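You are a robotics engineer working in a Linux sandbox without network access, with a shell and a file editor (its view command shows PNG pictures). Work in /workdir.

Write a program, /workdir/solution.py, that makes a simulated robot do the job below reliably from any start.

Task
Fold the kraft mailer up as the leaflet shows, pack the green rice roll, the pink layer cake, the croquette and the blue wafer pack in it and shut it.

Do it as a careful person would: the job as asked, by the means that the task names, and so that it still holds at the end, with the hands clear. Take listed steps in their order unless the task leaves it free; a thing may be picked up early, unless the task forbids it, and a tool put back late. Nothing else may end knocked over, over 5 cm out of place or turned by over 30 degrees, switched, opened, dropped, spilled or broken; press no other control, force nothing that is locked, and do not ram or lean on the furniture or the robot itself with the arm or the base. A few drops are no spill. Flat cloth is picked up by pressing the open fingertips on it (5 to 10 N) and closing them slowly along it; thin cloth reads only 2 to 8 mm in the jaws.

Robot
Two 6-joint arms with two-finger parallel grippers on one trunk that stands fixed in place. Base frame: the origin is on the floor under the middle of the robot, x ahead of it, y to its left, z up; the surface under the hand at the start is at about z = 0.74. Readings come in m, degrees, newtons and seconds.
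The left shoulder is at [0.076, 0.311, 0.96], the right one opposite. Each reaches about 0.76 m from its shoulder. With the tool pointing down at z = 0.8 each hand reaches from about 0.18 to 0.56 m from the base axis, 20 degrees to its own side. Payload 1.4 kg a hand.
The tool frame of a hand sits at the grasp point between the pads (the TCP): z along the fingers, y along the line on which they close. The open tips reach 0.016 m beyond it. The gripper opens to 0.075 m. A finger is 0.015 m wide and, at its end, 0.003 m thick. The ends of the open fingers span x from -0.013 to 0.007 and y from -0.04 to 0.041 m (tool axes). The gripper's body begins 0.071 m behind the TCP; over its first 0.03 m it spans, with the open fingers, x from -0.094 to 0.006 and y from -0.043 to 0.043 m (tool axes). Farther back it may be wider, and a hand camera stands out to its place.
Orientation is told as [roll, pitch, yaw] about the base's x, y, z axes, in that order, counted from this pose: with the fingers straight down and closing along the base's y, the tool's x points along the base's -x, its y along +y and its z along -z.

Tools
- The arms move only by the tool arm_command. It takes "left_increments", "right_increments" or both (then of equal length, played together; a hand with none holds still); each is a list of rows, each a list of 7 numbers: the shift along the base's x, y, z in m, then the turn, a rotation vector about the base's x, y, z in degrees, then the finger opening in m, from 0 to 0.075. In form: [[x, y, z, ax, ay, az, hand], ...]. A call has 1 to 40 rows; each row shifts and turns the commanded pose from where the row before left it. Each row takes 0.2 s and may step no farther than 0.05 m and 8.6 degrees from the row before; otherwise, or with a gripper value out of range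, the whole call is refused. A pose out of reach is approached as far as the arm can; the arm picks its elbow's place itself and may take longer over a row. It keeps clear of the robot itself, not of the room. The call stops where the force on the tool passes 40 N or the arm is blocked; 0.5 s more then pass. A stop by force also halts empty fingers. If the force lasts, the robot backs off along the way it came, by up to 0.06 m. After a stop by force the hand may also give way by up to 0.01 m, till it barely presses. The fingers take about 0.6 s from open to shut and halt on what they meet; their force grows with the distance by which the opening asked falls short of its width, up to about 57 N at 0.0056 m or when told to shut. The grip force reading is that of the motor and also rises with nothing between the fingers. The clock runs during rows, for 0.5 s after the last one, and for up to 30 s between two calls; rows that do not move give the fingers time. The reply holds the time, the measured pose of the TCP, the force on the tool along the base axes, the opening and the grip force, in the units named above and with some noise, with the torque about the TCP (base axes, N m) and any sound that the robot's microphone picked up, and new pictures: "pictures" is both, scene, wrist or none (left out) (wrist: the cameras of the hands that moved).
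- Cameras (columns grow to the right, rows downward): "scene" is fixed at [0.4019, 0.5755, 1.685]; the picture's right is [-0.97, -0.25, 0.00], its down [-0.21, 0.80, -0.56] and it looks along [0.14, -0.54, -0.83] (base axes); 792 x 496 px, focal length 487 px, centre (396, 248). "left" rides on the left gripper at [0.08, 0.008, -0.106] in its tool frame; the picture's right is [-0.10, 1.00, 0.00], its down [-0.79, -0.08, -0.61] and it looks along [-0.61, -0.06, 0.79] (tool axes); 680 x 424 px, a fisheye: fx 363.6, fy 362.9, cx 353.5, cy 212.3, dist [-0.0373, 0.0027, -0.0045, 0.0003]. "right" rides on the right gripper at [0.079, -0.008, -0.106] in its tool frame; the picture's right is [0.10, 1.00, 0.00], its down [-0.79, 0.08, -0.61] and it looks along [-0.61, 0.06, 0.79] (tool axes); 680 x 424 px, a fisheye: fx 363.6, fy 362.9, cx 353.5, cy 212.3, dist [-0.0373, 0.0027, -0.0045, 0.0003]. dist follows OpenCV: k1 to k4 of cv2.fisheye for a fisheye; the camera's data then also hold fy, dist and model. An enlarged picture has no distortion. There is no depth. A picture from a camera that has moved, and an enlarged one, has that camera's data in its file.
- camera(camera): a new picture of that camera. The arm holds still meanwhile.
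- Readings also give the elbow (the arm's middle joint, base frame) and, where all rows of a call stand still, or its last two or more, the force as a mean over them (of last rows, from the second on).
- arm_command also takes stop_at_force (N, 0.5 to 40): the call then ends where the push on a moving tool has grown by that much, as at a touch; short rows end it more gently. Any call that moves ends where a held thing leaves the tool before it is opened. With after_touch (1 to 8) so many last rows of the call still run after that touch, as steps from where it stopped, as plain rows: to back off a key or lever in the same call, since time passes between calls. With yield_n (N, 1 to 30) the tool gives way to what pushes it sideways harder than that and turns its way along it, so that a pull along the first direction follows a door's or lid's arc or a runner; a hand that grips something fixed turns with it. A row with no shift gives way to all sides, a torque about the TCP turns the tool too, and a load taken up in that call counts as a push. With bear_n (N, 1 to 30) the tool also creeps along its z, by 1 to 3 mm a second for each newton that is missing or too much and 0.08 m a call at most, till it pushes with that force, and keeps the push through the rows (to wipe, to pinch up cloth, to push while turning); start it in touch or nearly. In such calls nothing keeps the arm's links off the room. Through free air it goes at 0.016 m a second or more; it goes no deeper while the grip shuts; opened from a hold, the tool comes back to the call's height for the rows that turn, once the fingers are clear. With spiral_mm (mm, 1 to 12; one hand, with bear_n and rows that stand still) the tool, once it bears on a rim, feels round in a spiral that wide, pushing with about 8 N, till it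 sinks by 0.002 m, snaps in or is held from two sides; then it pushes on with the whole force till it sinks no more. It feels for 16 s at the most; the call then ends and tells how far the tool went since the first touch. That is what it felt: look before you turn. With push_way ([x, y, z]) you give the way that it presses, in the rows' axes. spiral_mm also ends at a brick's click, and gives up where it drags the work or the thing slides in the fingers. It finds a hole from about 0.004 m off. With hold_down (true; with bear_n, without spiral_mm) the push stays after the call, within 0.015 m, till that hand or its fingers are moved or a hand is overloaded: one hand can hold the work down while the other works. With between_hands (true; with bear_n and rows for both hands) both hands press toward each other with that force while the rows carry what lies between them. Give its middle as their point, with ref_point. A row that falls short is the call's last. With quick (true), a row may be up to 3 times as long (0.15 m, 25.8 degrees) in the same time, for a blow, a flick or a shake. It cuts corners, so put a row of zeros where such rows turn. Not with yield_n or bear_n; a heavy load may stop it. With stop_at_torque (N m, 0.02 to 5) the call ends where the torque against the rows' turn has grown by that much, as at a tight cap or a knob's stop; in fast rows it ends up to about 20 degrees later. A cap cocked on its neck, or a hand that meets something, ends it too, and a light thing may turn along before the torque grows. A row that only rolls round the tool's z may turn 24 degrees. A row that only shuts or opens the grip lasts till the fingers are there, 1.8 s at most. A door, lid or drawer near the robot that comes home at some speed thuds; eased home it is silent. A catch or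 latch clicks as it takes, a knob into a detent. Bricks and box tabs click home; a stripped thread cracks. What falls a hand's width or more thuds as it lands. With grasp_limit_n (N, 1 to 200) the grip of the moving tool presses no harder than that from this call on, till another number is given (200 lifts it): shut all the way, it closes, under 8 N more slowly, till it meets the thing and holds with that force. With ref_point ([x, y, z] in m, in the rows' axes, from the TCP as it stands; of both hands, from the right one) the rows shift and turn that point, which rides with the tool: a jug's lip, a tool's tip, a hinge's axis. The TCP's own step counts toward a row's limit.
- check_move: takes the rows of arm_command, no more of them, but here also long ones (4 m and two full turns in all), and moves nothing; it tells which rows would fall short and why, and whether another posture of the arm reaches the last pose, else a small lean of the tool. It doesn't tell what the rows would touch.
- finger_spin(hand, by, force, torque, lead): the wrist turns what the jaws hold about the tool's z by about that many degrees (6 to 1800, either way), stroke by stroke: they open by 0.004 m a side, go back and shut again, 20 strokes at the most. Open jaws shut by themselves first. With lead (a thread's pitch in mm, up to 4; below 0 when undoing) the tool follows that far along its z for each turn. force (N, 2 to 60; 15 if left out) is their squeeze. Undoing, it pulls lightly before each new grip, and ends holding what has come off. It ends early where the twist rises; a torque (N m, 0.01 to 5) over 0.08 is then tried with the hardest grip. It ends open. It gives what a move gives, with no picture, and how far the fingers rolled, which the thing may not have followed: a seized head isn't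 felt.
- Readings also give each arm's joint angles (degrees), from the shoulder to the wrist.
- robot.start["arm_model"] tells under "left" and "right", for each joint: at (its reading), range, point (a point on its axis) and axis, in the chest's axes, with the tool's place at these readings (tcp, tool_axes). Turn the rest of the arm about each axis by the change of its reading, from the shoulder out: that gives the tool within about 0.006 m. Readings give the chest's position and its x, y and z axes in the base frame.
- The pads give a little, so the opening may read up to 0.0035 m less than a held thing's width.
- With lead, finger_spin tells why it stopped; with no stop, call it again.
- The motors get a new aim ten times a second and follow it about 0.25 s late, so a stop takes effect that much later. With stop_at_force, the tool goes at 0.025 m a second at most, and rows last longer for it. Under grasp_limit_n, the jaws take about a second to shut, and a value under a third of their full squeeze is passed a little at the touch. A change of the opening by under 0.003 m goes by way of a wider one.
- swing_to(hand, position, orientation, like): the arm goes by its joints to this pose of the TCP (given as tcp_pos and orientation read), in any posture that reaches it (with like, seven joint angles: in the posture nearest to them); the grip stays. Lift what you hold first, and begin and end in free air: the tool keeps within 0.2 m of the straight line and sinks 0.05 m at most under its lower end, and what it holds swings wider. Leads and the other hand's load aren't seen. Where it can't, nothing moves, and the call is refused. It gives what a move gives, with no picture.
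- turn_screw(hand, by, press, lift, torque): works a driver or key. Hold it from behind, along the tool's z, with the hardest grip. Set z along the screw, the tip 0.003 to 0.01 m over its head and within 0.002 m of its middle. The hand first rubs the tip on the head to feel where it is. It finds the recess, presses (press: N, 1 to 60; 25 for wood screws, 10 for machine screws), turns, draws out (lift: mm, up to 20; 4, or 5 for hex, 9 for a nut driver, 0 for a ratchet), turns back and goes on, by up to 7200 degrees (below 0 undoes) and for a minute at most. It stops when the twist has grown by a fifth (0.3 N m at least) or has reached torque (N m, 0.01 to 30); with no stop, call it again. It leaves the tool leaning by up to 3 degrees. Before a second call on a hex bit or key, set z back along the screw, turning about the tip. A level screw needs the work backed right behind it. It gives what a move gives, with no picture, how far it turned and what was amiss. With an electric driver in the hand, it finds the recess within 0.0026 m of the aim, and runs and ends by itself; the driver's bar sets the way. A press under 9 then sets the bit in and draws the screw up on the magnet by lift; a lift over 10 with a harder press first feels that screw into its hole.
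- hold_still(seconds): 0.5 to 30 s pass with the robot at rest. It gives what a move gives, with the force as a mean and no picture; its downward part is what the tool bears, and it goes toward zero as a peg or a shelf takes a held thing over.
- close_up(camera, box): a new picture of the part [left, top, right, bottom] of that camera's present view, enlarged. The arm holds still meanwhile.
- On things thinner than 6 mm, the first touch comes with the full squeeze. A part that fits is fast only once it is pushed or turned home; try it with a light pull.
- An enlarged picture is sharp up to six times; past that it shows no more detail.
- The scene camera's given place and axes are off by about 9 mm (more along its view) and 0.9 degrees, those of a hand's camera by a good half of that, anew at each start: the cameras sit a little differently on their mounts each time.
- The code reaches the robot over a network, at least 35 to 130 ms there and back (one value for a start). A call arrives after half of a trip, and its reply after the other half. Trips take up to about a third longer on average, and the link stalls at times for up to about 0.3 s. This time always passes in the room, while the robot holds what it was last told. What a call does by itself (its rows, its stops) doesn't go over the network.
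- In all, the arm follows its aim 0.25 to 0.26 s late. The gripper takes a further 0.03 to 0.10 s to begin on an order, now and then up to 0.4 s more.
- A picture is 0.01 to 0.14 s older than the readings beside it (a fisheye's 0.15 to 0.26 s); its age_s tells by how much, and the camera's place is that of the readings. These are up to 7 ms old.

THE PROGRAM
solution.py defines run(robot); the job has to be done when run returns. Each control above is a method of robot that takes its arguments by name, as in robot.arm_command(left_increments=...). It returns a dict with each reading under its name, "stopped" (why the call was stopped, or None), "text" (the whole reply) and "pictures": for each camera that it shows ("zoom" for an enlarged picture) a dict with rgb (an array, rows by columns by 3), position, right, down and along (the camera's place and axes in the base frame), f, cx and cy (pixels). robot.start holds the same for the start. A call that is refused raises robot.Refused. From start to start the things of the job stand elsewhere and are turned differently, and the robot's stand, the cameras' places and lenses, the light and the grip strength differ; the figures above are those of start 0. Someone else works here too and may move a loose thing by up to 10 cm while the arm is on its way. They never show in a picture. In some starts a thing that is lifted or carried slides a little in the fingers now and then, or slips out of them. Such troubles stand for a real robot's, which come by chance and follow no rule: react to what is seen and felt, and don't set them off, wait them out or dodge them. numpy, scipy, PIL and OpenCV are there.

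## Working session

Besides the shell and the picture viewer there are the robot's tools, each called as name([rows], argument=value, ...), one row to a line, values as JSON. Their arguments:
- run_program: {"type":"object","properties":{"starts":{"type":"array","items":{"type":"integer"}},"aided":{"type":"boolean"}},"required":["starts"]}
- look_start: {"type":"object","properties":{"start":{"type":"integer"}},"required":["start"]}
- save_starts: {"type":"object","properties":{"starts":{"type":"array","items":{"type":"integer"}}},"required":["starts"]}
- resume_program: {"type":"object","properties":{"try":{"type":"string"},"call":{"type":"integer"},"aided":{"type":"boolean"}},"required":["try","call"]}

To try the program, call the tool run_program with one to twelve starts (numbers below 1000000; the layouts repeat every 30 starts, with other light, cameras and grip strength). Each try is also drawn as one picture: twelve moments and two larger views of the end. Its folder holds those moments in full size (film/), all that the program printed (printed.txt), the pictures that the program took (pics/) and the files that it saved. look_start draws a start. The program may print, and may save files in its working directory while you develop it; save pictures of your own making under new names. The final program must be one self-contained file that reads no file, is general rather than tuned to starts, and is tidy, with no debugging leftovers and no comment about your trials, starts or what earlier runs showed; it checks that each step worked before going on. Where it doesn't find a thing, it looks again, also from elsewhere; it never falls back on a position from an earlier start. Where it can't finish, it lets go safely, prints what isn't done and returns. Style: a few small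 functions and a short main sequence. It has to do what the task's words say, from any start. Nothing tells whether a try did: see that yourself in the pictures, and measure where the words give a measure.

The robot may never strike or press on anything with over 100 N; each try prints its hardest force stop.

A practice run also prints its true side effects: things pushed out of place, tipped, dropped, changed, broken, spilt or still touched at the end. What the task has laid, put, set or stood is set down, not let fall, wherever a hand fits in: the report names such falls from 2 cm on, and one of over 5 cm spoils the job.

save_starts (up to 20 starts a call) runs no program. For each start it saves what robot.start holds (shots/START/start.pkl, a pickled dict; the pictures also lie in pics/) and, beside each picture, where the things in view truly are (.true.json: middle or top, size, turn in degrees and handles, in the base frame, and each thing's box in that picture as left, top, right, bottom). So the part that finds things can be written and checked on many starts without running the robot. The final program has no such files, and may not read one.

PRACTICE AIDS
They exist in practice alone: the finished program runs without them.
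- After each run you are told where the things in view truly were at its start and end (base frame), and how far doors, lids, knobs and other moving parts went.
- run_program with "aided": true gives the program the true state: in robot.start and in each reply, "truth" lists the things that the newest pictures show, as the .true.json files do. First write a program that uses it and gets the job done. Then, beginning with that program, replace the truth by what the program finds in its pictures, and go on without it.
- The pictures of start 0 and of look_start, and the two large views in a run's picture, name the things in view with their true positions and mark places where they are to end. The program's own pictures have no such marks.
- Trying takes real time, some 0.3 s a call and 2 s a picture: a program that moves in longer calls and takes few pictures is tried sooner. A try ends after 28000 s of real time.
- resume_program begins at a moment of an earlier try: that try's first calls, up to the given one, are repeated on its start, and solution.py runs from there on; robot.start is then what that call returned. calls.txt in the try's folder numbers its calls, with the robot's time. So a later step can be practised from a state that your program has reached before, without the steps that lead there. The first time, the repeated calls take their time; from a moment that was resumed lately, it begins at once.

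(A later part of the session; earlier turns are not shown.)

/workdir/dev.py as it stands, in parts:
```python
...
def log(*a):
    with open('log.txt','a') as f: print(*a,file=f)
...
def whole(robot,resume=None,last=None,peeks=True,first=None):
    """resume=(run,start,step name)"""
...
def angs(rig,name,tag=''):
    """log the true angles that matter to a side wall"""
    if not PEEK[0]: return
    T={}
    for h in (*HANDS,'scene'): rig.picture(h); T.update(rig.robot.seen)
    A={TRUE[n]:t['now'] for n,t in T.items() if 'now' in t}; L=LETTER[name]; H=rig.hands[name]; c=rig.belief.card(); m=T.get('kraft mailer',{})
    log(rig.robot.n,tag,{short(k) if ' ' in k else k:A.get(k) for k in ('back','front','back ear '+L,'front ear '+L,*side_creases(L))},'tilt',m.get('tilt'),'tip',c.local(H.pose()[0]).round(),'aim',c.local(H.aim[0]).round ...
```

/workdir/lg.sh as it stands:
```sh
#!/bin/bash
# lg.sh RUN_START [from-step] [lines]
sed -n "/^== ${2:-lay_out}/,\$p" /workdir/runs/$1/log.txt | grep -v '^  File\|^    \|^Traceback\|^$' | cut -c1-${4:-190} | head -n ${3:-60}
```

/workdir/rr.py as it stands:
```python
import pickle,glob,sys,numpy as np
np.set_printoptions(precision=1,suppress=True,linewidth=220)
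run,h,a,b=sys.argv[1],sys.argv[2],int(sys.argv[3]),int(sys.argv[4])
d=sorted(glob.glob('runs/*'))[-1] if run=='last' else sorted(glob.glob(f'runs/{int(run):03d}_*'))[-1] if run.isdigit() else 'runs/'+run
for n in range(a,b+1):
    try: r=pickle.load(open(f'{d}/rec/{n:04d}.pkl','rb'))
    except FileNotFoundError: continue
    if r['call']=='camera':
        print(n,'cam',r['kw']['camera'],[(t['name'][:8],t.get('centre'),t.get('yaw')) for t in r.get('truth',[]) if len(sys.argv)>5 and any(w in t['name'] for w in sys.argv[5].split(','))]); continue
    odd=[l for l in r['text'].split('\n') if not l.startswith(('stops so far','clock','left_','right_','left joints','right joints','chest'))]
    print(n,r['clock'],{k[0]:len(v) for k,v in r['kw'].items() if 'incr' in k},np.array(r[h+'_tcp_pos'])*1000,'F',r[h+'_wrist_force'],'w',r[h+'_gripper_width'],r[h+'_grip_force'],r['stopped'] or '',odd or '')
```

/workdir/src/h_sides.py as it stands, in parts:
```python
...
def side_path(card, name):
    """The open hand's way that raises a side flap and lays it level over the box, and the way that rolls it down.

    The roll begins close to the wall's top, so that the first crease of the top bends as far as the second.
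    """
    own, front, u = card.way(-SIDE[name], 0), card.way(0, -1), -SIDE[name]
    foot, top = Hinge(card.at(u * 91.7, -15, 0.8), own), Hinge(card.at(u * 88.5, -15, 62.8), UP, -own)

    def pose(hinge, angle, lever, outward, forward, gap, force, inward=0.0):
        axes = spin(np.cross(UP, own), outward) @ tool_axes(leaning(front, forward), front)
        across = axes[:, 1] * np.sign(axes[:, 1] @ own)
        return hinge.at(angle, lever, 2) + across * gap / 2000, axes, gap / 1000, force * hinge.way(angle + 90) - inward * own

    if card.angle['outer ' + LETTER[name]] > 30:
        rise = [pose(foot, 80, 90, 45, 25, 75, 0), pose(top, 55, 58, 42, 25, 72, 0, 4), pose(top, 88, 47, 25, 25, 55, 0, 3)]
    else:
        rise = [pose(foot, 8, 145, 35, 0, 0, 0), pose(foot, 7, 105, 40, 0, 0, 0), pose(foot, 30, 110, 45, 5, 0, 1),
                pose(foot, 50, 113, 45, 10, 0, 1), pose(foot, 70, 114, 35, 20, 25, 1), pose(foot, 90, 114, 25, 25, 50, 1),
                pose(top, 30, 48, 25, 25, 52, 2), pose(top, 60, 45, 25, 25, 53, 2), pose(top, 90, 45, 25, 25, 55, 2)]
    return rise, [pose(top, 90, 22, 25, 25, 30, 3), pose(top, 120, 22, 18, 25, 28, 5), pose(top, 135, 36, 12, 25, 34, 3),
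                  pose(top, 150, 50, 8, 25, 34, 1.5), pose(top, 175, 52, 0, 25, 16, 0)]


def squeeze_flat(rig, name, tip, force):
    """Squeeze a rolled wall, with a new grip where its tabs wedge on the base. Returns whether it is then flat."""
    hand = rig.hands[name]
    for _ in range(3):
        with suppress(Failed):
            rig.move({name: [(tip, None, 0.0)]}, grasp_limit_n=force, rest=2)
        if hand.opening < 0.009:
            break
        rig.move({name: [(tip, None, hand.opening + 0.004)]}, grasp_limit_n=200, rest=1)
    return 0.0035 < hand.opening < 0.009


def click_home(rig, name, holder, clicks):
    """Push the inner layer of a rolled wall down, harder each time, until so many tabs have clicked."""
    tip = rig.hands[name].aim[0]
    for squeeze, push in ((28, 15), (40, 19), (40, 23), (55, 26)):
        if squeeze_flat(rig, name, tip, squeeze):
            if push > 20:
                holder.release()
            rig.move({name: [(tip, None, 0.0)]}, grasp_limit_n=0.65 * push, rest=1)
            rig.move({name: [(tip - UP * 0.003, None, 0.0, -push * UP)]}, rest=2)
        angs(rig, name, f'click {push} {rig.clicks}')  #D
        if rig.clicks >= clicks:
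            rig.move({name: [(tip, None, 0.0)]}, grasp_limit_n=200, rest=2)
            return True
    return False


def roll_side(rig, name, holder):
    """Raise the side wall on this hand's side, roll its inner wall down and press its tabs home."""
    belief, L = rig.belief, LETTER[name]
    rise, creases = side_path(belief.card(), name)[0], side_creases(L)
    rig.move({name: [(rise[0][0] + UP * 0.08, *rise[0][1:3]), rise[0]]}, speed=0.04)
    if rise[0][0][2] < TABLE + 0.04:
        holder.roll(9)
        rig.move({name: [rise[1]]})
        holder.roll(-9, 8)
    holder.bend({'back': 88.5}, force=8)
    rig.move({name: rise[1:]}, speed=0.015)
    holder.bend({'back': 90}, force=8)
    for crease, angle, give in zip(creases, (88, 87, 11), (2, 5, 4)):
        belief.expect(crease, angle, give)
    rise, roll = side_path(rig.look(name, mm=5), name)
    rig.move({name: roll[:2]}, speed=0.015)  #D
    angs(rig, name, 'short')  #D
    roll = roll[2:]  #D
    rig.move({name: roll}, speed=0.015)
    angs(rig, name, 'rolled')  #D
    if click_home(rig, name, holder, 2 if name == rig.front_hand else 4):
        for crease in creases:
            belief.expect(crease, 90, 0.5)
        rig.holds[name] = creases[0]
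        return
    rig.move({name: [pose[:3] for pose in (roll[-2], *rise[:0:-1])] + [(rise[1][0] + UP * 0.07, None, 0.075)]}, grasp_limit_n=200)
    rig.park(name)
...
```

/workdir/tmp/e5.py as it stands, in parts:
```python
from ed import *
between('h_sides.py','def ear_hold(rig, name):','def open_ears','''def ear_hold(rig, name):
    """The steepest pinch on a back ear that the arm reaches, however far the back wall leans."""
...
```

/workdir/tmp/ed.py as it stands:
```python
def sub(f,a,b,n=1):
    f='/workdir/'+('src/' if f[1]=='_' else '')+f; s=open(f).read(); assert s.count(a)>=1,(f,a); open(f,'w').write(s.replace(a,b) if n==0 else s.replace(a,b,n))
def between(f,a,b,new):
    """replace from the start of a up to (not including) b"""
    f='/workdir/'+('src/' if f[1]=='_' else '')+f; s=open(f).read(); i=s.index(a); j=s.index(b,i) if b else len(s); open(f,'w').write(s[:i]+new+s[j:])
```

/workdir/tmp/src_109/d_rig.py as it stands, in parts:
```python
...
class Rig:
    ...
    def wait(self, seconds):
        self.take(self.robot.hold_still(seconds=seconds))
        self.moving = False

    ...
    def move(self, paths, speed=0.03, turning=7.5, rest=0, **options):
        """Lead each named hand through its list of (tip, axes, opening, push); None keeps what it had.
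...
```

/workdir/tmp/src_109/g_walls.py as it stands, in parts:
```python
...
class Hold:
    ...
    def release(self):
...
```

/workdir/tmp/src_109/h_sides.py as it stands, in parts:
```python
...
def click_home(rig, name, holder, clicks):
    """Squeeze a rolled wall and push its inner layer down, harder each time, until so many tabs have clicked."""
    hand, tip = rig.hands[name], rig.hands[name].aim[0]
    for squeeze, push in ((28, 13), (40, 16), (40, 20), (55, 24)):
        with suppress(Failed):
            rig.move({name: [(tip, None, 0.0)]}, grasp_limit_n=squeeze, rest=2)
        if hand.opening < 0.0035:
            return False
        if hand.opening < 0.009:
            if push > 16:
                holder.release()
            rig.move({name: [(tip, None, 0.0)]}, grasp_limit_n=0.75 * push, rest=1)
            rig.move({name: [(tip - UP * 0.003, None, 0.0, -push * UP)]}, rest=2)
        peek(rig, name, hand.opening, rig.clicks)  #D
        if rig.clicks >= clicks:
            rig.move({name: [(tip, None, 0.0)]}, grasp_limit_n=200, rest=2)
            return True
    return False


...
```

```bash
cd /workdir; python rr.py 116_start96 left 207 237 | grep -v cam | cut -c1-130; python rr.py 116_start96 right 256 269 | grep -v cam | cut -c1-130
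```

```text
207 369.0 {'l': 5} [406.2  67.2 778.8] F [-2.1, 3.5, 3.2] w 0.0181 14.7  
208 370.1 {} [406.3  67.2 778.9] F [-2.5, 2.9, 2.8] w 0.0181 14.0  
212 371.7 {'l': 3} [406.4  67.3 778.9] F [-1.2, 1.8, 2.9] w 0.017 24.9  
213 372.7 {'l': 2} [406.7  68.3 778.8] F [-0.9, 0.9, 2.3] w 0.0208 0.1  
214 374.6 {'l': 3} [407.3  69.7 778.7] F [1.9, 0.3, 2.4] w 0.0114 22.8  
215 375.8 {'l': 2} [407.1  68.7 776.9] F [-0.3, -0.2, 1.1] w 0.0155 0.8  
216 377.6 {'l': 3} [406.2  71.6 776.4] F [-1.6, 0.7, 1.6] w 0.0058 27.8  
217 378.6 {'l': 2} [406.4  71.9 776.4] F [0.4, -0.2, 3.4] w 0.006 12.4  
218 380.1 {'l': 5} [404.9  71.3 771.8] F [-1.9, 2.2, 16.7] w 0.0061 12.1  
219 381.3 {} [404.9  71.2 771.6] F [-2.9, 2.0, 16.8] w 0.0061 12.1  
223 383.1 {'l': 5} [407.   71.7 775.1] F [-1.3, 2.1, -1.5] w 0.0053 52.2  
224 384.1 {'l': 2} [407.2  71.9 775.2] F [-0.1, -0.8, -1.0] w 0.0061 13.2  
225 385.9 {'l': 6} [404.9  71.6 768.9] F [-1.3, 2.2, 19.3] w 0.0064 14.1  
226 386.9 {} [404.9  71.4 768.4] F [-1.3, 1.3, 17.7] w 0.0063 13.7  
230 389.0 {'l': 6} [407.3  71.8 773.6] F [-0.6, 1.0, -2.8] w 0.0057 51.8  
231 391.3 {'r': 9} [405.2  71.7 774.3] F [0.3, -0.6, -1.6] w 0.0056 51.8  
232 392.3 {'l': 2} [404.5  71.5 774.1] F [-0.2, -0.7, -1.3] w 0.0061 18.4  
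233 394.3 {'l': 7} [401.4  70.9 764.7] F [-1.6, 1.6, 21.8] w 0.0063 16.0  ['heard: click, click']
234 395.4 {} [401.2  70.8 763.3] F [-0.2, 0.4, 20.9] w 0.0063 15.3  
256 422.5 {'r': 5} [415.  -82.2 777.5] F [0.9, 1.0, 3.5] w 0.0181 15.0  
257 423.5 {} [415.1 -82.4 777.3] F [-2.1, -1.8, 4.0] w 0.0181 14.1  
261 425.1 {'r': 3} [416.  -85.1 777.3] F [-2.9, -2.0, 6.0] w 0.0111 12.8  
262 426.3 {'r': 2} [414.9 -87.1 772.1] F [0.2, -0.5, 1.6] w 0.0148 0.0  
263 427.9 {'r': 3} [414.3 -87.7 771.9] F [-1.7, -0.5, 0.3] w 0.006 27.0  
264 428.8 {'r': 2} [414.4 -87.9 771.9] F [-1.0, -1.3, 1.2] w 0.0059 11.9  
265 430.4 {'r': 5} [413.1 -87.6 767. ] F [-2.1, -1.5, 17.1] w 0.0059 12.6  ['heard: click, click']
266 431.5 {} [413.1 -87.6 766.7] F [-2.8, -0.8, 17.1] w 0.0059 11.9  
```

```bash
cd /workdir/tmp; python - <<'E'
from ed import *
between('h_sides.py','def squeeze_flat','def roll_side','''def squeeze_flat(rig, name, tip):
    """Take a new grip on a rolled wall, and another where its tabs wedge on the base. Returns whether it is flat."""
    hand = rig.hands[name]
    for _ in range(5):
        with suppress(Failed):
            rig.move({name: [(None, None, hand.opening + 0.004), (tip, None, None)]}, grasp_limit_n=200)
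            rig.move({name: [(tip, None, 0.0)]}, grasp_limit_n=40, rest=3)
        if hand.opening < 0.009:
            return hand.opening > 0.0035
    return False


def click_home(rig, name, holder, clicks):
    """Wipe the inner layer of a rolled wall down with a slipping grip, ever harder, until so many tabs have clicked."""
    hand, tip = rig.hands[name], rig.hands[name].aim[0]
    for push in (19, 24, 28, 30, 30):
        if not squeeze_flat(rig, name, tip):
            return False
        if push > 24:
            holder.release()
        with suppress(Failed):
            rig.move({name: [(tip, None, 0.0)]}, grasp_limit_n=0.65 * push, rest=1)
            rig.move({name: [(tip - UP * 0.003, None, 0.0, -push * UP)]}, rest=2)
        angs(rig, name, f'click {push} {rig.clicks}')  #D
        log('push', push, rig.clicks)  #D
        rig.move({name: [(tip - UP * 0.003, None, 0.0)]}, grasp_limit_n=200, rest=2)
        if rig.clicks >= clicks:
            return True
    return False


''')
sub('h_sides.py',"""    rig.move({name: roll[:2]}, speed=0.015)  #D
    angs(rig, name, 'short')  #D
    roll = roll[2:]  #D
""","")
sub('h_sides.py',"hand, tip = rig.hands[name], rig.hands[name].aim[0]\n    for push","tip = rig.hands[name].aim[0]\n    for push")
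sub('h_sides.py',"pose(top, 175, 52, 0, 25, 16, 0)]","pose(top, 175, 50, 0, 25, 18, 0)]")
E
cd ..; cat > solution.py <<'F'
import sys; sys.path.insert(0,'/workdir')
from dev import *
import dev
real=dev.click_home; N=[0]
def fake(rig,name,holder,clicks):
    N[0]+=1
    if N[0] in (1,3): squeeze_flat(rig,name,rig.hands[name].aim[0]); rig.wait(8); return False
    return real(rig,name,holder,clicks)
dev.click_home=fake
def run(robot): whole(robot,(109,int(os.getcwd().split('start')[-1]),'first_side'),'second_side',peeks=False)
F
```

```text
(no output)
```

resume_program(try="109_start96", call=182, aided=true)

```text
start 96: the program ran to its end; ended at 554 s after 123 calls; force stops 0; side effects: order box left side is still touched; order box left inner is still touched; picture: runs/117_start96/film.png
truly, at the start (base frame, m): kraft mailer middle [0.43, 0.037, 0.741], turned -122.0 degrees; green rice roll middle [0.466, 0.374, 0.754], turned -94.0 degrees; kraft mailer inside top [0.433, 0.035, 0.742], turned -122.0 degrees; pink layer cake middle [0.545, 0.362, 0.754], turned -103.0 degrees; croquette middle [0.362, -0.321, 0.754], turned -151.0 degrees; blue wafer pack middle [0.405, -0.388, 0.753], turned -142.0 degrees; kraft mailer right inner wall middle [0.331, -0.125, 0.741], turned to 0.0 degrees (shut 90.0, open 0.0); kraft mailer right wall top middle [0.348, -0.097, 0.741], turned to 0.0 degrees (shut 90.0, open 0.0); kraft mailer right outer wall middle [0.365, -0.068, 0.741], turned to -0.0 degrees (shut 90.0, open 0.0); kraft mailer right front ear middle [0.295, -0.016, 0.741], turned to -0.0 degrees (shut 90.0, open 0.0); kraft mailer right back ear middle [0.444, -0.107, 0.741], turned to 0.0 degrees (shut 90.0, open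 0.0); kraft mailer right lid wing middle [0.526, -0.148, 0.741], turned to 0.0 degrees (shut 90.0, open 0.0); kraft mailer front wall middle [0.354, 0.083, 0.741], turned to 0.0 degrees (shut 90.0, open 0.0); kraft mailer back wall middle [0.506, -0.01, 0.741], turned to -0.0 degrees (shut 90.0, open 0.0); snack tray middle [0.383, -0.355, 0.745], turned -148.0 degrees; kraft mailer lid middle [0.58, -0.056, 0.741], turned to -0.0 degrees (shut 90.0, open 0.0)
truly, at the end (base frame, m): kraft mailer middle [0.42, -0.016, 0.741], turned -76.0 degrees; green rice roll middle [0.466, 0.374, 0.754], turned -94.0 degrees; kraft mailer inside top [0.424, -0.015, 0.742], turned -76.0 degrees; pink layer cake middle [0.545, 0.362, 0.754], turned -103.0 degrees; croquette middle [0.362, -0.321, 0.754], turned -151.0 degrees; blue wafer pack middle [0.405, -0.388, 0.753], turned -142.0 degrees; kraft mailer left front ear middle [0.367, 0.063, 0.77], turned to 89.9 degrees (shut 90.0, open 0.0); kraft mailer left inner wall middle [0.398, 0.068, 0.773], turned to 94.2 degrees (shut 90.0, open 0.0); kraft mailer left outer wall middle [0.397, 0.073, 0.772], turned to 90.4 degrees (shut 90.0, open 0.0); kraft mailer left wall top middle [0.398, 0.07, 0.803], turned to 86.3 degrees (shut 90.0, open 0.0); kraft mailer front wall middle [0.364, -0.03, 0.772], turned to 90.9 degrees (shut 90.0, open 0.0); kraft mailer left lid wing middle [0.454, 0.103, 0.861], turned to 0.5 degrees (shut 90.0, open 0.0); kraft mailer back wall middle [0.475, -0.002, 0.772], turned to 91.0 degrees (shut 90.0, open 0.0); kraft mailer lid middle [0.481, 0.0, 0.86], turned to -7.3 degrees (shut 90.0, open 0.0); kraft mailer right inner wall middle [0.442, -0.101, 0.773], turned to 90.2 degrees (shut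 90.0, open 0.0); kraft mailer right front ear middle [0.411, -0.111, 0.77], turned to 89.8 degrees (shut 90.0, open 0.0)
truly, parts that move: kraft mailer right inner wall turns from 90 (shut) to 0 (open) degrees: 0 at the start, -0.1 to 108.6 on the way, 90.2 at the end; kraft mailer right wall top turns from 90 (shut) to 0 (open) degrees: 0 at the start, -0.1 to 98.9 on the way, 90.1 at the end; kraft mailer right outer wall turns from 90 (shut) to 0 (open) degrees: -0 at the start, -0.1 to 90.4 on the way, 89.6 at the end; kraft mailer right front ear turns from 90 (shut) to 0 (open) degrees: -0 at the start, -0 to 95.9 on the way, 89.8 at the end; kraft mailer right back ear turns from 90 (shut) to 0 (open) degrees: 0 at the start, 0 to 101.2 on the way, 89.8 at the end; kraft mailer right lid wing turns from 90 (shut) to 0 (open) degrees: 0 at the start, 0 to 0.7 on the way, 0.6 at the end; kraft mailer front wall turns from 90 (shut) to 0 (open) degrees: 0 at the start, 0 to 91.8 on the way, 90.9 at the end; kraft mailer back wall turns from 90 (shut) to 0 (open) degrees: -0 at the start, -0 to 91.9 on the way, 91 at the end
DONE
```

```bash
cd /workdir; ./lg.sh 117_start96 first_side 50 220
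```

```text
== first_side 182
185 r119 1.00 E(431,3,-87) T-E(8,-0,-1) beR 101/91
take right back ear R [ 1.7 -0.5  1.8]
192 l130 0.98 E(428,9,-88) T-E(11,-7,-0) tilt1 back 92/93 beR 90/90
201 l80 0.97 E(426,2,-82) T-E(5,-3,-0) tilt1 oL 90/89 tL 81/87 iL 10/11 beR 95/90
210 l58 s213 0.77 E(423,-2,-80) T-E(7,-4,-1) beL 90/100
RETRY first_side the tabs of the left wall did not click home
220 l112 r194 s232 0.78>0.93 JUMP {'back': -22, 'top L': 8} E(420,-11,-82) T-E(7,-2,-0) oL 50/50 tL 49/53 iL 62/53
223 r122 0.99 E(420,-11,-82) T-E(7,-2,-0) back 68/68
take right back ear R [-1.   1.2  1. ]
229 l60 0.94 E(420,-8,-82) T-E(7,-2,-0) back 92/93 beL 90/99 beR 90/90
235 l79 0.97 E(414,-20,-75) T-E(7,-3,-1) feL 90/94 beL 90/99 oL 84/88 tL 49/87 iL 62/11 beR 98/90
  ! 236 stopped in row 8 (left hand): the held thing left the tool; the commanded pose is now the  
push 19 0
push 24 0
  ! 252  heard: click, click
push 28 2
== second_side 254
256 r146 0.92 E(413,-21,-76) T-E(7,-2,-0) lid -7/-1 beL 90/99 oL 90/90 tL 88/90 iL 93/90
265 r126 1.00 E(411,-19,-75) T-E(9,-2,-1) beL 90/99 beR 98/90 oR 90/89 tR 93/87 iR 11/11
274 r86 s110 0.76 E(413,-18,-76) T-E(7,-3,-0) feR 90/87 beR 90/90
RETRY second_side the tabs of the right wall did not click home
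284 l73 r145 s166 0.87 E(412,-17,-76) T-E(7,-2,-0) oR 51/48 tR 52/56 iR 60/53
287 l137 0.96 E(413,-16,-75) T-E(6,-3,-1)
take left outer L [5.  7.3 0.1]
291 r119 0.89 E(412,-14,-76) T-E(6,-3,-0)
297 r95 0.99 E(412,-14,-75) T-E(7,-2,-1) oR 90/89 tR 52/87 iR 60/11
  ! 302  heard: click, click
push 19 4
== end 305
```

```bash
cd /workdir && ls && cat solution.py | head -30 && wc -l src/*.py
```

```text
__pycache__
build.py
chk.py
dev.py
hist.py
kin.py
lg.sh
lib.py
mont.py
ov.sh
pics
reach.py
res.sh
rooms.py
rp.py
rr.py
runs
shots
solution.py
src
start0
t1.py
t10.py
t11.py
t12.py
t13.py
t14.py
t15.py
t16.py
t17.py
t2.py
t3.py
t4.py
t5.py
t6.py
t7.py
t8.py
t9.py
tmp
tools.py
vis0.py
import sys; sys.path.insert(0,'/workdir')
from dev import *
import dev
real=dev.click_home; N=[0]
def fake(rig,name,holder,clicks):
    N[0]+=1
    if N[0] in (1,3): squeeze_flat(rig,name,rig.hands[name].aim[0]); rig.wait(8); return False
    return real(rig,name,holder,clicks)
dev.click_home=fake
def run(robot): whole(robot,(109,int(os.getcwd().split('start')[-1]),'first_side'),'second_side',peeks=False)
  138 src/a_geom.py
  143 src/b_card.py
  288 src/c_belief.py
  222 src/d_rig.py
   55 src/e_find.py
   73 src/f_flat.py
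  279 src/g_walls.py
  217 src/h_sides.py
  307 src/i_pack.py
  163 src/j_lid.py
   50 src/k_main.py
 1935 total
```

```bash
cd /workdir && cat tmp/stub.py && cat src/k_main.py src/h_sides.py && cat ov.sh lg.sh res.sh
```

```text
import sys; sys.path.insert(0,'/workdir')
from dev import *
def run(robot): whole(robot,peeks=False)


# ---------------------------------------------------------------- the job

STEPS = (look_round, lay_out, crease_front, raise_back, turn_round, raise_front, first_ears, second_ears, first_side,
         second_side, centre_box, pack, clear_lanes, return_trays, right_wing, left_wing, tuck_in, shut_lid)


def let_go(rig):
    """Open both hands, draw them back and up, and see how the mailer stands."""
    troubles = Failed, rig.robot.Refused
    for name, hand in rig.hands.items():
        tip, axes = hand.pose()
        back = np.clip(0.93 - tip[2], 0, 0.08)
        with suppress(*troubles):
            rig.move({name: [(tip, axes, max(hand.opening, 0.012) + 0.012)]}, grasp_limit_n=200, rest=2)
            rig.move({name: [(tip + back * (0.4 * UP - axes[:, 2]), None, None)]}, speed=0.015)
    rig.holds.clear()
    for name in HANDS:
        with suppress(*troubles):
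            rig.park(name)
    card = rig.belief.card()
    unrolled = [side for side in 'LR' if card.angle['inner ' + side] < 75]
    loose = [crease for crease in CREASES if crease.startswith(('front', 'back') if unrolled else ('lid', 'tuck', 'wing'))]
    guesses = [dict(zip(side_creases(side), angles)) for side in unrolled for angles in (SPRUNG, (90, 90, 90))]
    for crease in loose:
        rig.belief.doubt(crease, 4)
    rig.look(*HANDS, 'scene', mm=8, unsure=loose, guesses=guesses, lost=True)


def attempt(rig, step):
    """Do a step, letting go and starting it afresh if it goes wrong. Returns what was wrong in the end, or None."""
    for _ in range(3):
        try:
            return step(rig)
        except (Failed, rig.robot.Refused) as error:
            trouble = error
            log('RETRY', step.__name__, error)  #D
            let_go(rig)
    return trouble


def run(robot):
    rig = Rig(robot)
    for k, step in enumerate(STEPS):
        trouble = attempt(rig, step)
        if trouble:
            print(f'Stopped: {trouble}. Not done:', ', '.join(s.__name__.replace('_', ' ') for s in STEPS[k:]))
            return
    print('The mailer is folded, packed and shut.')


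# ---------------------------------------------------------------- ears and side walls

LETTER = {'left': 'L', 'right': 'R'}
BACK_STOP = 91.5  # the angle at which the back wall's folded ears meet the base
SPRUNG = (48, 45, 55)  # the angles to which the creases of a side wall go back if its tabs do not hold


def side_creases(letter):
    return [f'{part} {letter}' for part in ('outer', 'top', 'inner')]


def slanted(card, name, outward, forward):
    """The direction that leans from the vertical to the hand's own side and to the box's front by these angles."""
    return unit(UP + np.tan(np.radians(outward)) * card.way(-SIDE[name], 0) + np.tan(np.radians(forward)) * card.way(0, -1))


def fold_ear(rig, name, wall, most=172):
    """Sweep the ear on this hand's side of the front or back wall round, nearly flat against that wall."""
    card, back = rig.belief.card(), wall == 'back'
    own, ear = card.way(-SIDE[name], 0), f'{wall} ear {LETTER[name]}'
    hinge = Hinge(card.on(wall, -SIDE[name] * 89.4, 84 if back else -84), own, card.R[NAMES.index(wall)][:, 2])
    axes = tool_axes(slanted(card, name, *((42, 22) if back else (32, -8))), own + 0.45 * back * card.way(0, 1))
    first = min(card.angle[ear], 60) - 6
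    rig.move({name: [(hinge.at(first, 110, 12) + UP * 0.06, axes, 0.0), (hinge.at(first, 85, 12), None, None),
                     (hinge.at(first, 37, 10), None, None)]}, speed=0.04)
    rig.move({name: [(hinge.at(a, 35, 5) - UP * np.interp(a, [70, 130], [0, 0.012 * back]), None, None, 2.5 * hinge.way(a + 90))
                     for a in np.linspace(first, most, 11)[1:]]}, speed=0.02)
    rig.wait(5 if back else 1.5)
    peek(rig, name)  #D
    rig.move({name: [(hinge.at(a, 35, 5), None, None) for a in range(most - 20, 45, -20)]
              + [(hinge.at(30, 90) + UP * 0.05, None, None)]})
    rig.belief.expect(ear, 90, 8)
    rig.belief.doubt('back', 5)


def side_path(card, name):
    """The open hand's way that raises a side flap and lays it level over the box, and the way that rolls it down.

    The roll begins close to the wall's top, so that the first crease of the top bends as far as the second.
    """
    own, front, u = card.way(-SIDE[name], 0), card.way(0, -1), -SIDE[name]
    foot, top = Hinge(card.at(u * 91.7, -15, 0.8), own), Hinge(card.at(u * 88.5, -15, 62.8), UP, -own)

    def pose(hinge, angle, lever, outward, forward, gap, force, inward=0.0):
        axes = spin(np.cross(UP, own), outward) @ tool_axes(leaning(front, forward), front)
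        across = axes[:, 1] * np.sign(axes[:, 1] @ own)
        return hinge.at(angle, lever, 2) + across * gap / 2000, axes, gap / 1000, force * hinge.way(angle + 90) - inward * own

    if card.angle['outer ' + LETTER[name]] > 30:
        rise = [pose(foot, 80, 90, 45, 25, 75, 0), pose(top, 55, 58, 42, 25, 72, 0, 4), pose(top, 88, 47, 25, 25, 55, 0, 3)]
    else:
        rise = [pose(foot, 8, 145, 35, 0, 0, 0), pose(foot, 7, 105, 40, 0, 0, 0), pose(foot, 30, 110, 45, 5, 0, 1),
                pose(foot, 50, 113, 45, 10, 0, 1), pose(foot, 70, 114, 35, 20, 25, 1), pose(foot, 90, 114, 25, 25, 50, 1),
                pose(top, 30, 48, 25, 25, 52, 2), pose(top, 60, 45, 25, 25, 53, 2), pose(top, 90, 45, 25, 25, 55, 2)]
    return rise, [pose(top, 90, 22, 25, 25, 30, 3), pose(top, 120, 22, 18, 25, 28, 5), pose(top, 135, 36, 12, 25, 34, 3),
                  pose(top, 150, 50, 8, 25, 34, 1.5), pose(top, 175, 50, 0, 25, 18, 0)]


def squeeze_flat(rig, name, tip):
    """Take a new grip on a rolled wall, and another where its tabs wedge on the base. Returns whether it is flat."""
    hand = rig.hands[name]
    for _ in range(5):
        with suppress(Failed):
            rig.move({name: [(None, None, hand.opening + 0.004), (tip, None, None)]}, grasp_limit_n=200)
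            rig.move({name: [(tip, None, 0.0)]}, grasp_limit_n=40, rest=3)
        if hand.opening < 0.009:
            return hand.opening > 0.0035
    return False


def click_home(rig, name, holder, clicks):
    """Wipe the inner layer of a rolled wall down with a slipping grip, ever harder, until so many tabs have clicked."""
    tip = rig.hands[name].aim[0]
    for push in (19, 24, 28, 30, 30):
        if not squeeze_flat(rig, name, tip):
            return False
        if push > 24:
            holder.release()
        with suppress(Failed):
            rig.move({name: [(tip, None, 0.0)]}, grasp_limit_n=0.65 * push, rest=1)
            rig.move({name: [(tip - UP * 0.003, None, 0.0, -push * UP)]}, rest=2)
        angs(rig, name, f'click {push} {rig.clicks}')  #D
        log('push', push, rig.clicks)  #D
        rig.move({name: [(tip - UP * 0.003, None, 0.0)]}, grasp_limit_n=200, rest=2)
        if rig.clicks >= clicks:
            return True
    return False


def roll_side(rig, name, holder):
    """Raise the side wall on this hand's side, roll its inner wall down and press its tabs home."""
    belief, L = rig.belief, LETTER[name]
    rise, creases = side_path(belief.card(), name)[0], side_creases(L)
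    rig.move({name: [(rise[0][0] + UP * 0.08, *rise[0][1:3]), rise[0]]}, speed=0.04)
    if rise[0][0][2] < TABLE + 0.04:
        holder.roll(9)
        rig.move({name: [rise[1]]})
        holder.roll(-9, 8)
    holder.bend({'back': 88.5}, force=8)
    rig.move({name: rise[1:]}, speed=0.015)
    holder.bend({'back': 90}, force=8)
    for crease, angle, give in zip(creases, (88, 87, 11), (2, 5, 4)):
        belief.expect(crease, angle, give)
    rise, roll = side_path(rig.look(name, mm=5), name)
    rig.move({name: roll}, speed=0.015)
    angs(rig, name, 'rolled')  #D
    if click_home(rig, name, holder, 2 if name == rig.front_hand else 4):
        for crease in creases:
            belief.expect(crease, 90, 0.5)
        rig.holds[name] = creases[0]
        return
    rig.move({name: [pose[:3] for pose in (roll[-2], *rise[:0:-1])] + [(rise[1][0] + UP * 0.07, None, 0.075)]}, grasp_limit_n=200)
    rig.park(name)
    for crease, angle in zip(creases, SPRUNG):
        belief.expect(crease, angle, 12)
    if rig.look(name, 'scene', mm=5, unsure=creases, guesses=[dict.fromkeys(creases, 90)]).angle[creases[0]] < 30:
        belief.expect('back ear ' + L, 10, 12)
    raise Failed(f'the tabs of the {name} wall did not click home')


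def side_hold(rig, name):
    u = -SIDE[name]
    return Hold(rig, name, 'outer ' + LETTER[name], (u * 124, -12, 2.5), (u, -0.55), (0, -1))


def ear_hold(rig, name):
    """The steepest pinch on a back ear that the arm reaches, however far the back wall leans."""
    u, card = -SIDE[name], rig.belief.card()
    holds = [Hold(rig, name, 'back ear ' + LETTER[name], (u * 120, 92), (u * slope, 1), (u, -slope))
             for slope in (0.9, 1.1, 1.3, 1.5)]
    return next((hold for hold in holds if all(rig.hands[name].reaches(*hold.pose(card, off), 0.5) for off in (0, 70))),
                holds[-1])


def open_ears(card, name):
    return [wall for wall in ('back', 'front') if card.angle[f'{wall} ear {LETTER[name]}'] < 72]


def fold_ears(rig, name):
    """Fold in both ears on one hand's side while the other hand holds the front wall."""
    card = rig.look(name, unsure=['back'])
    for _ in range(5):
        if open_ears(card, name):
            wall = open_ears(card, name)[0]
            fold_ear(rig, name, wall)
            card = rig.look(name, unsure=[f'{wall} ear {LETTER[name]}', 'back'])
    if open_ears(card, name):
        raise Failed(f'the {name} ears did not stay folded')


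def first_ears(rig):
    name = rig.front_hand
    if open_ears(rig.belief.card(), name):
        hold = front_hold(rig, rig.lid_hand).take()
        hold.bend({'front': 90})
        fold_ears(rig, name)
        hold.release()
        rig.belief.expect('front', 92, 4)
        rig.park(*HANDS)
    if open_ears(rig.look(*HANDS, unsure=['back', 'back ear ' + LETTER[name], 'front ear ' + LETTER[name]]), name):
        raise Failed(f'the {name} ears did not stay folded')


def second_ears(rig):
    front_hold(rig, rig.front_hand).take().bend({'front': 90})
    fold_ears(rig, rig.lid_hand)


def first_side(rig):
    """While one hand holds the back wall upright by its ear, the other rolls its side wall."""
    name = rig.front_hand
    if any(open_ears(rig.belief.card(), hand) for hand in HANDS):
        first_ears(rig)
        second_ears(rig)
    hold = ear_hold(rig, rig.lid_hand).take()
    hold.bend({'back': 93, hold.panel: 90}, force=8)
    front_hold(rig, name).release()
    rig.belief.expect('front', 92, 4)
    rig.park(name)
    if rig.look(name, unsure=['back']).angle['back'] < 82:
        raise Failed('the back wall could not be held upright')
    rig.belief.expect('back', BACK_STOP, 0.5)
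    rig.hands[hold.name].aim = rig.hands[hold.name].pose()
    roll_side(rig, name, hold)
    hold.release()
    rig.belief.expect('back', 89, 2)
    rig.park(hold.name)


def second_side(rig):
    """While one hand holds the finished side wall, the other rolls its own."""
    name, hold = rig.lid_hand, side_hold(rig, rig.front_hand).take()
    rig.look(name)
    roll_side(rig, name, hold)
    side_hold(rig, name).release()
    rig.park(name)


def box_place(rig):
    return 0.442, np.clip(rig.station(0.17, 0.0)[1], -0.05, 0.05), -90


def centre_box(rig):
    """Set the box where both hands reach into it, unless it stands there and is free."""
    hold = side_hold(rig, rig.front_hand)
    if not hold.held():
        card = rig.look(*HANDS, mm=4)
        if card.near(*box_place(rig)):
            return
        hold = side_hold(rig, 'left' if card.origin[1] > box_place(rig)[1] else 'right')
    hold.take().carry(*box_place(rig))
    hold.release()
    rig.park(*HANDS)
    if not rig.look(*HANDS, 'scene', mm=5).near(*box_place(rig)):
        raise Failed('the box could not be set in place')
#!/bin/bash
for f in /workdir/runs/$1*/log.txt; do echo $(basename $(dirname $f)) $(grep -E '^==' $f | tail -1) ; grep -E '^RETRY|^FAILED|Error' $f | cut -c1-120 | uniq -c | sed 's/^/   /'; done
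#!/bin/bash
# lg.sh RUN_START [from-step] [lines]
sed -n "/^== ${2:-lay_out}/,\$p" /workdir/runs/$1/log.txt | grep -v '^  File\|^    \|^Traceback\|^$' | cut -c1-${4:-190} | head -n ${3:-60}
#!/bin/bash
# res.sh RUN step [last]  -> solution.py resumes that run at that step
cat > /workdir/solution.py <<F
import sys; sys.path.insert(0,'/workdir')
from dev import *
def run(robot): whole(robot,($1,int(os.getcwd().split('start')[-1]),'$2'),${3:+'$3'})
F
grep -H "== $2 " /workdir/runs/$(printf %03d $1)_*/log.txt | sed 's/.*runs.//; s/.log.txt:==//' | tr '\n' ';'
```

```bash
cd /workdir && cp -r src tmp/src_117 && cp tmp/stub.py solution.py
```

```text
(no output)
```

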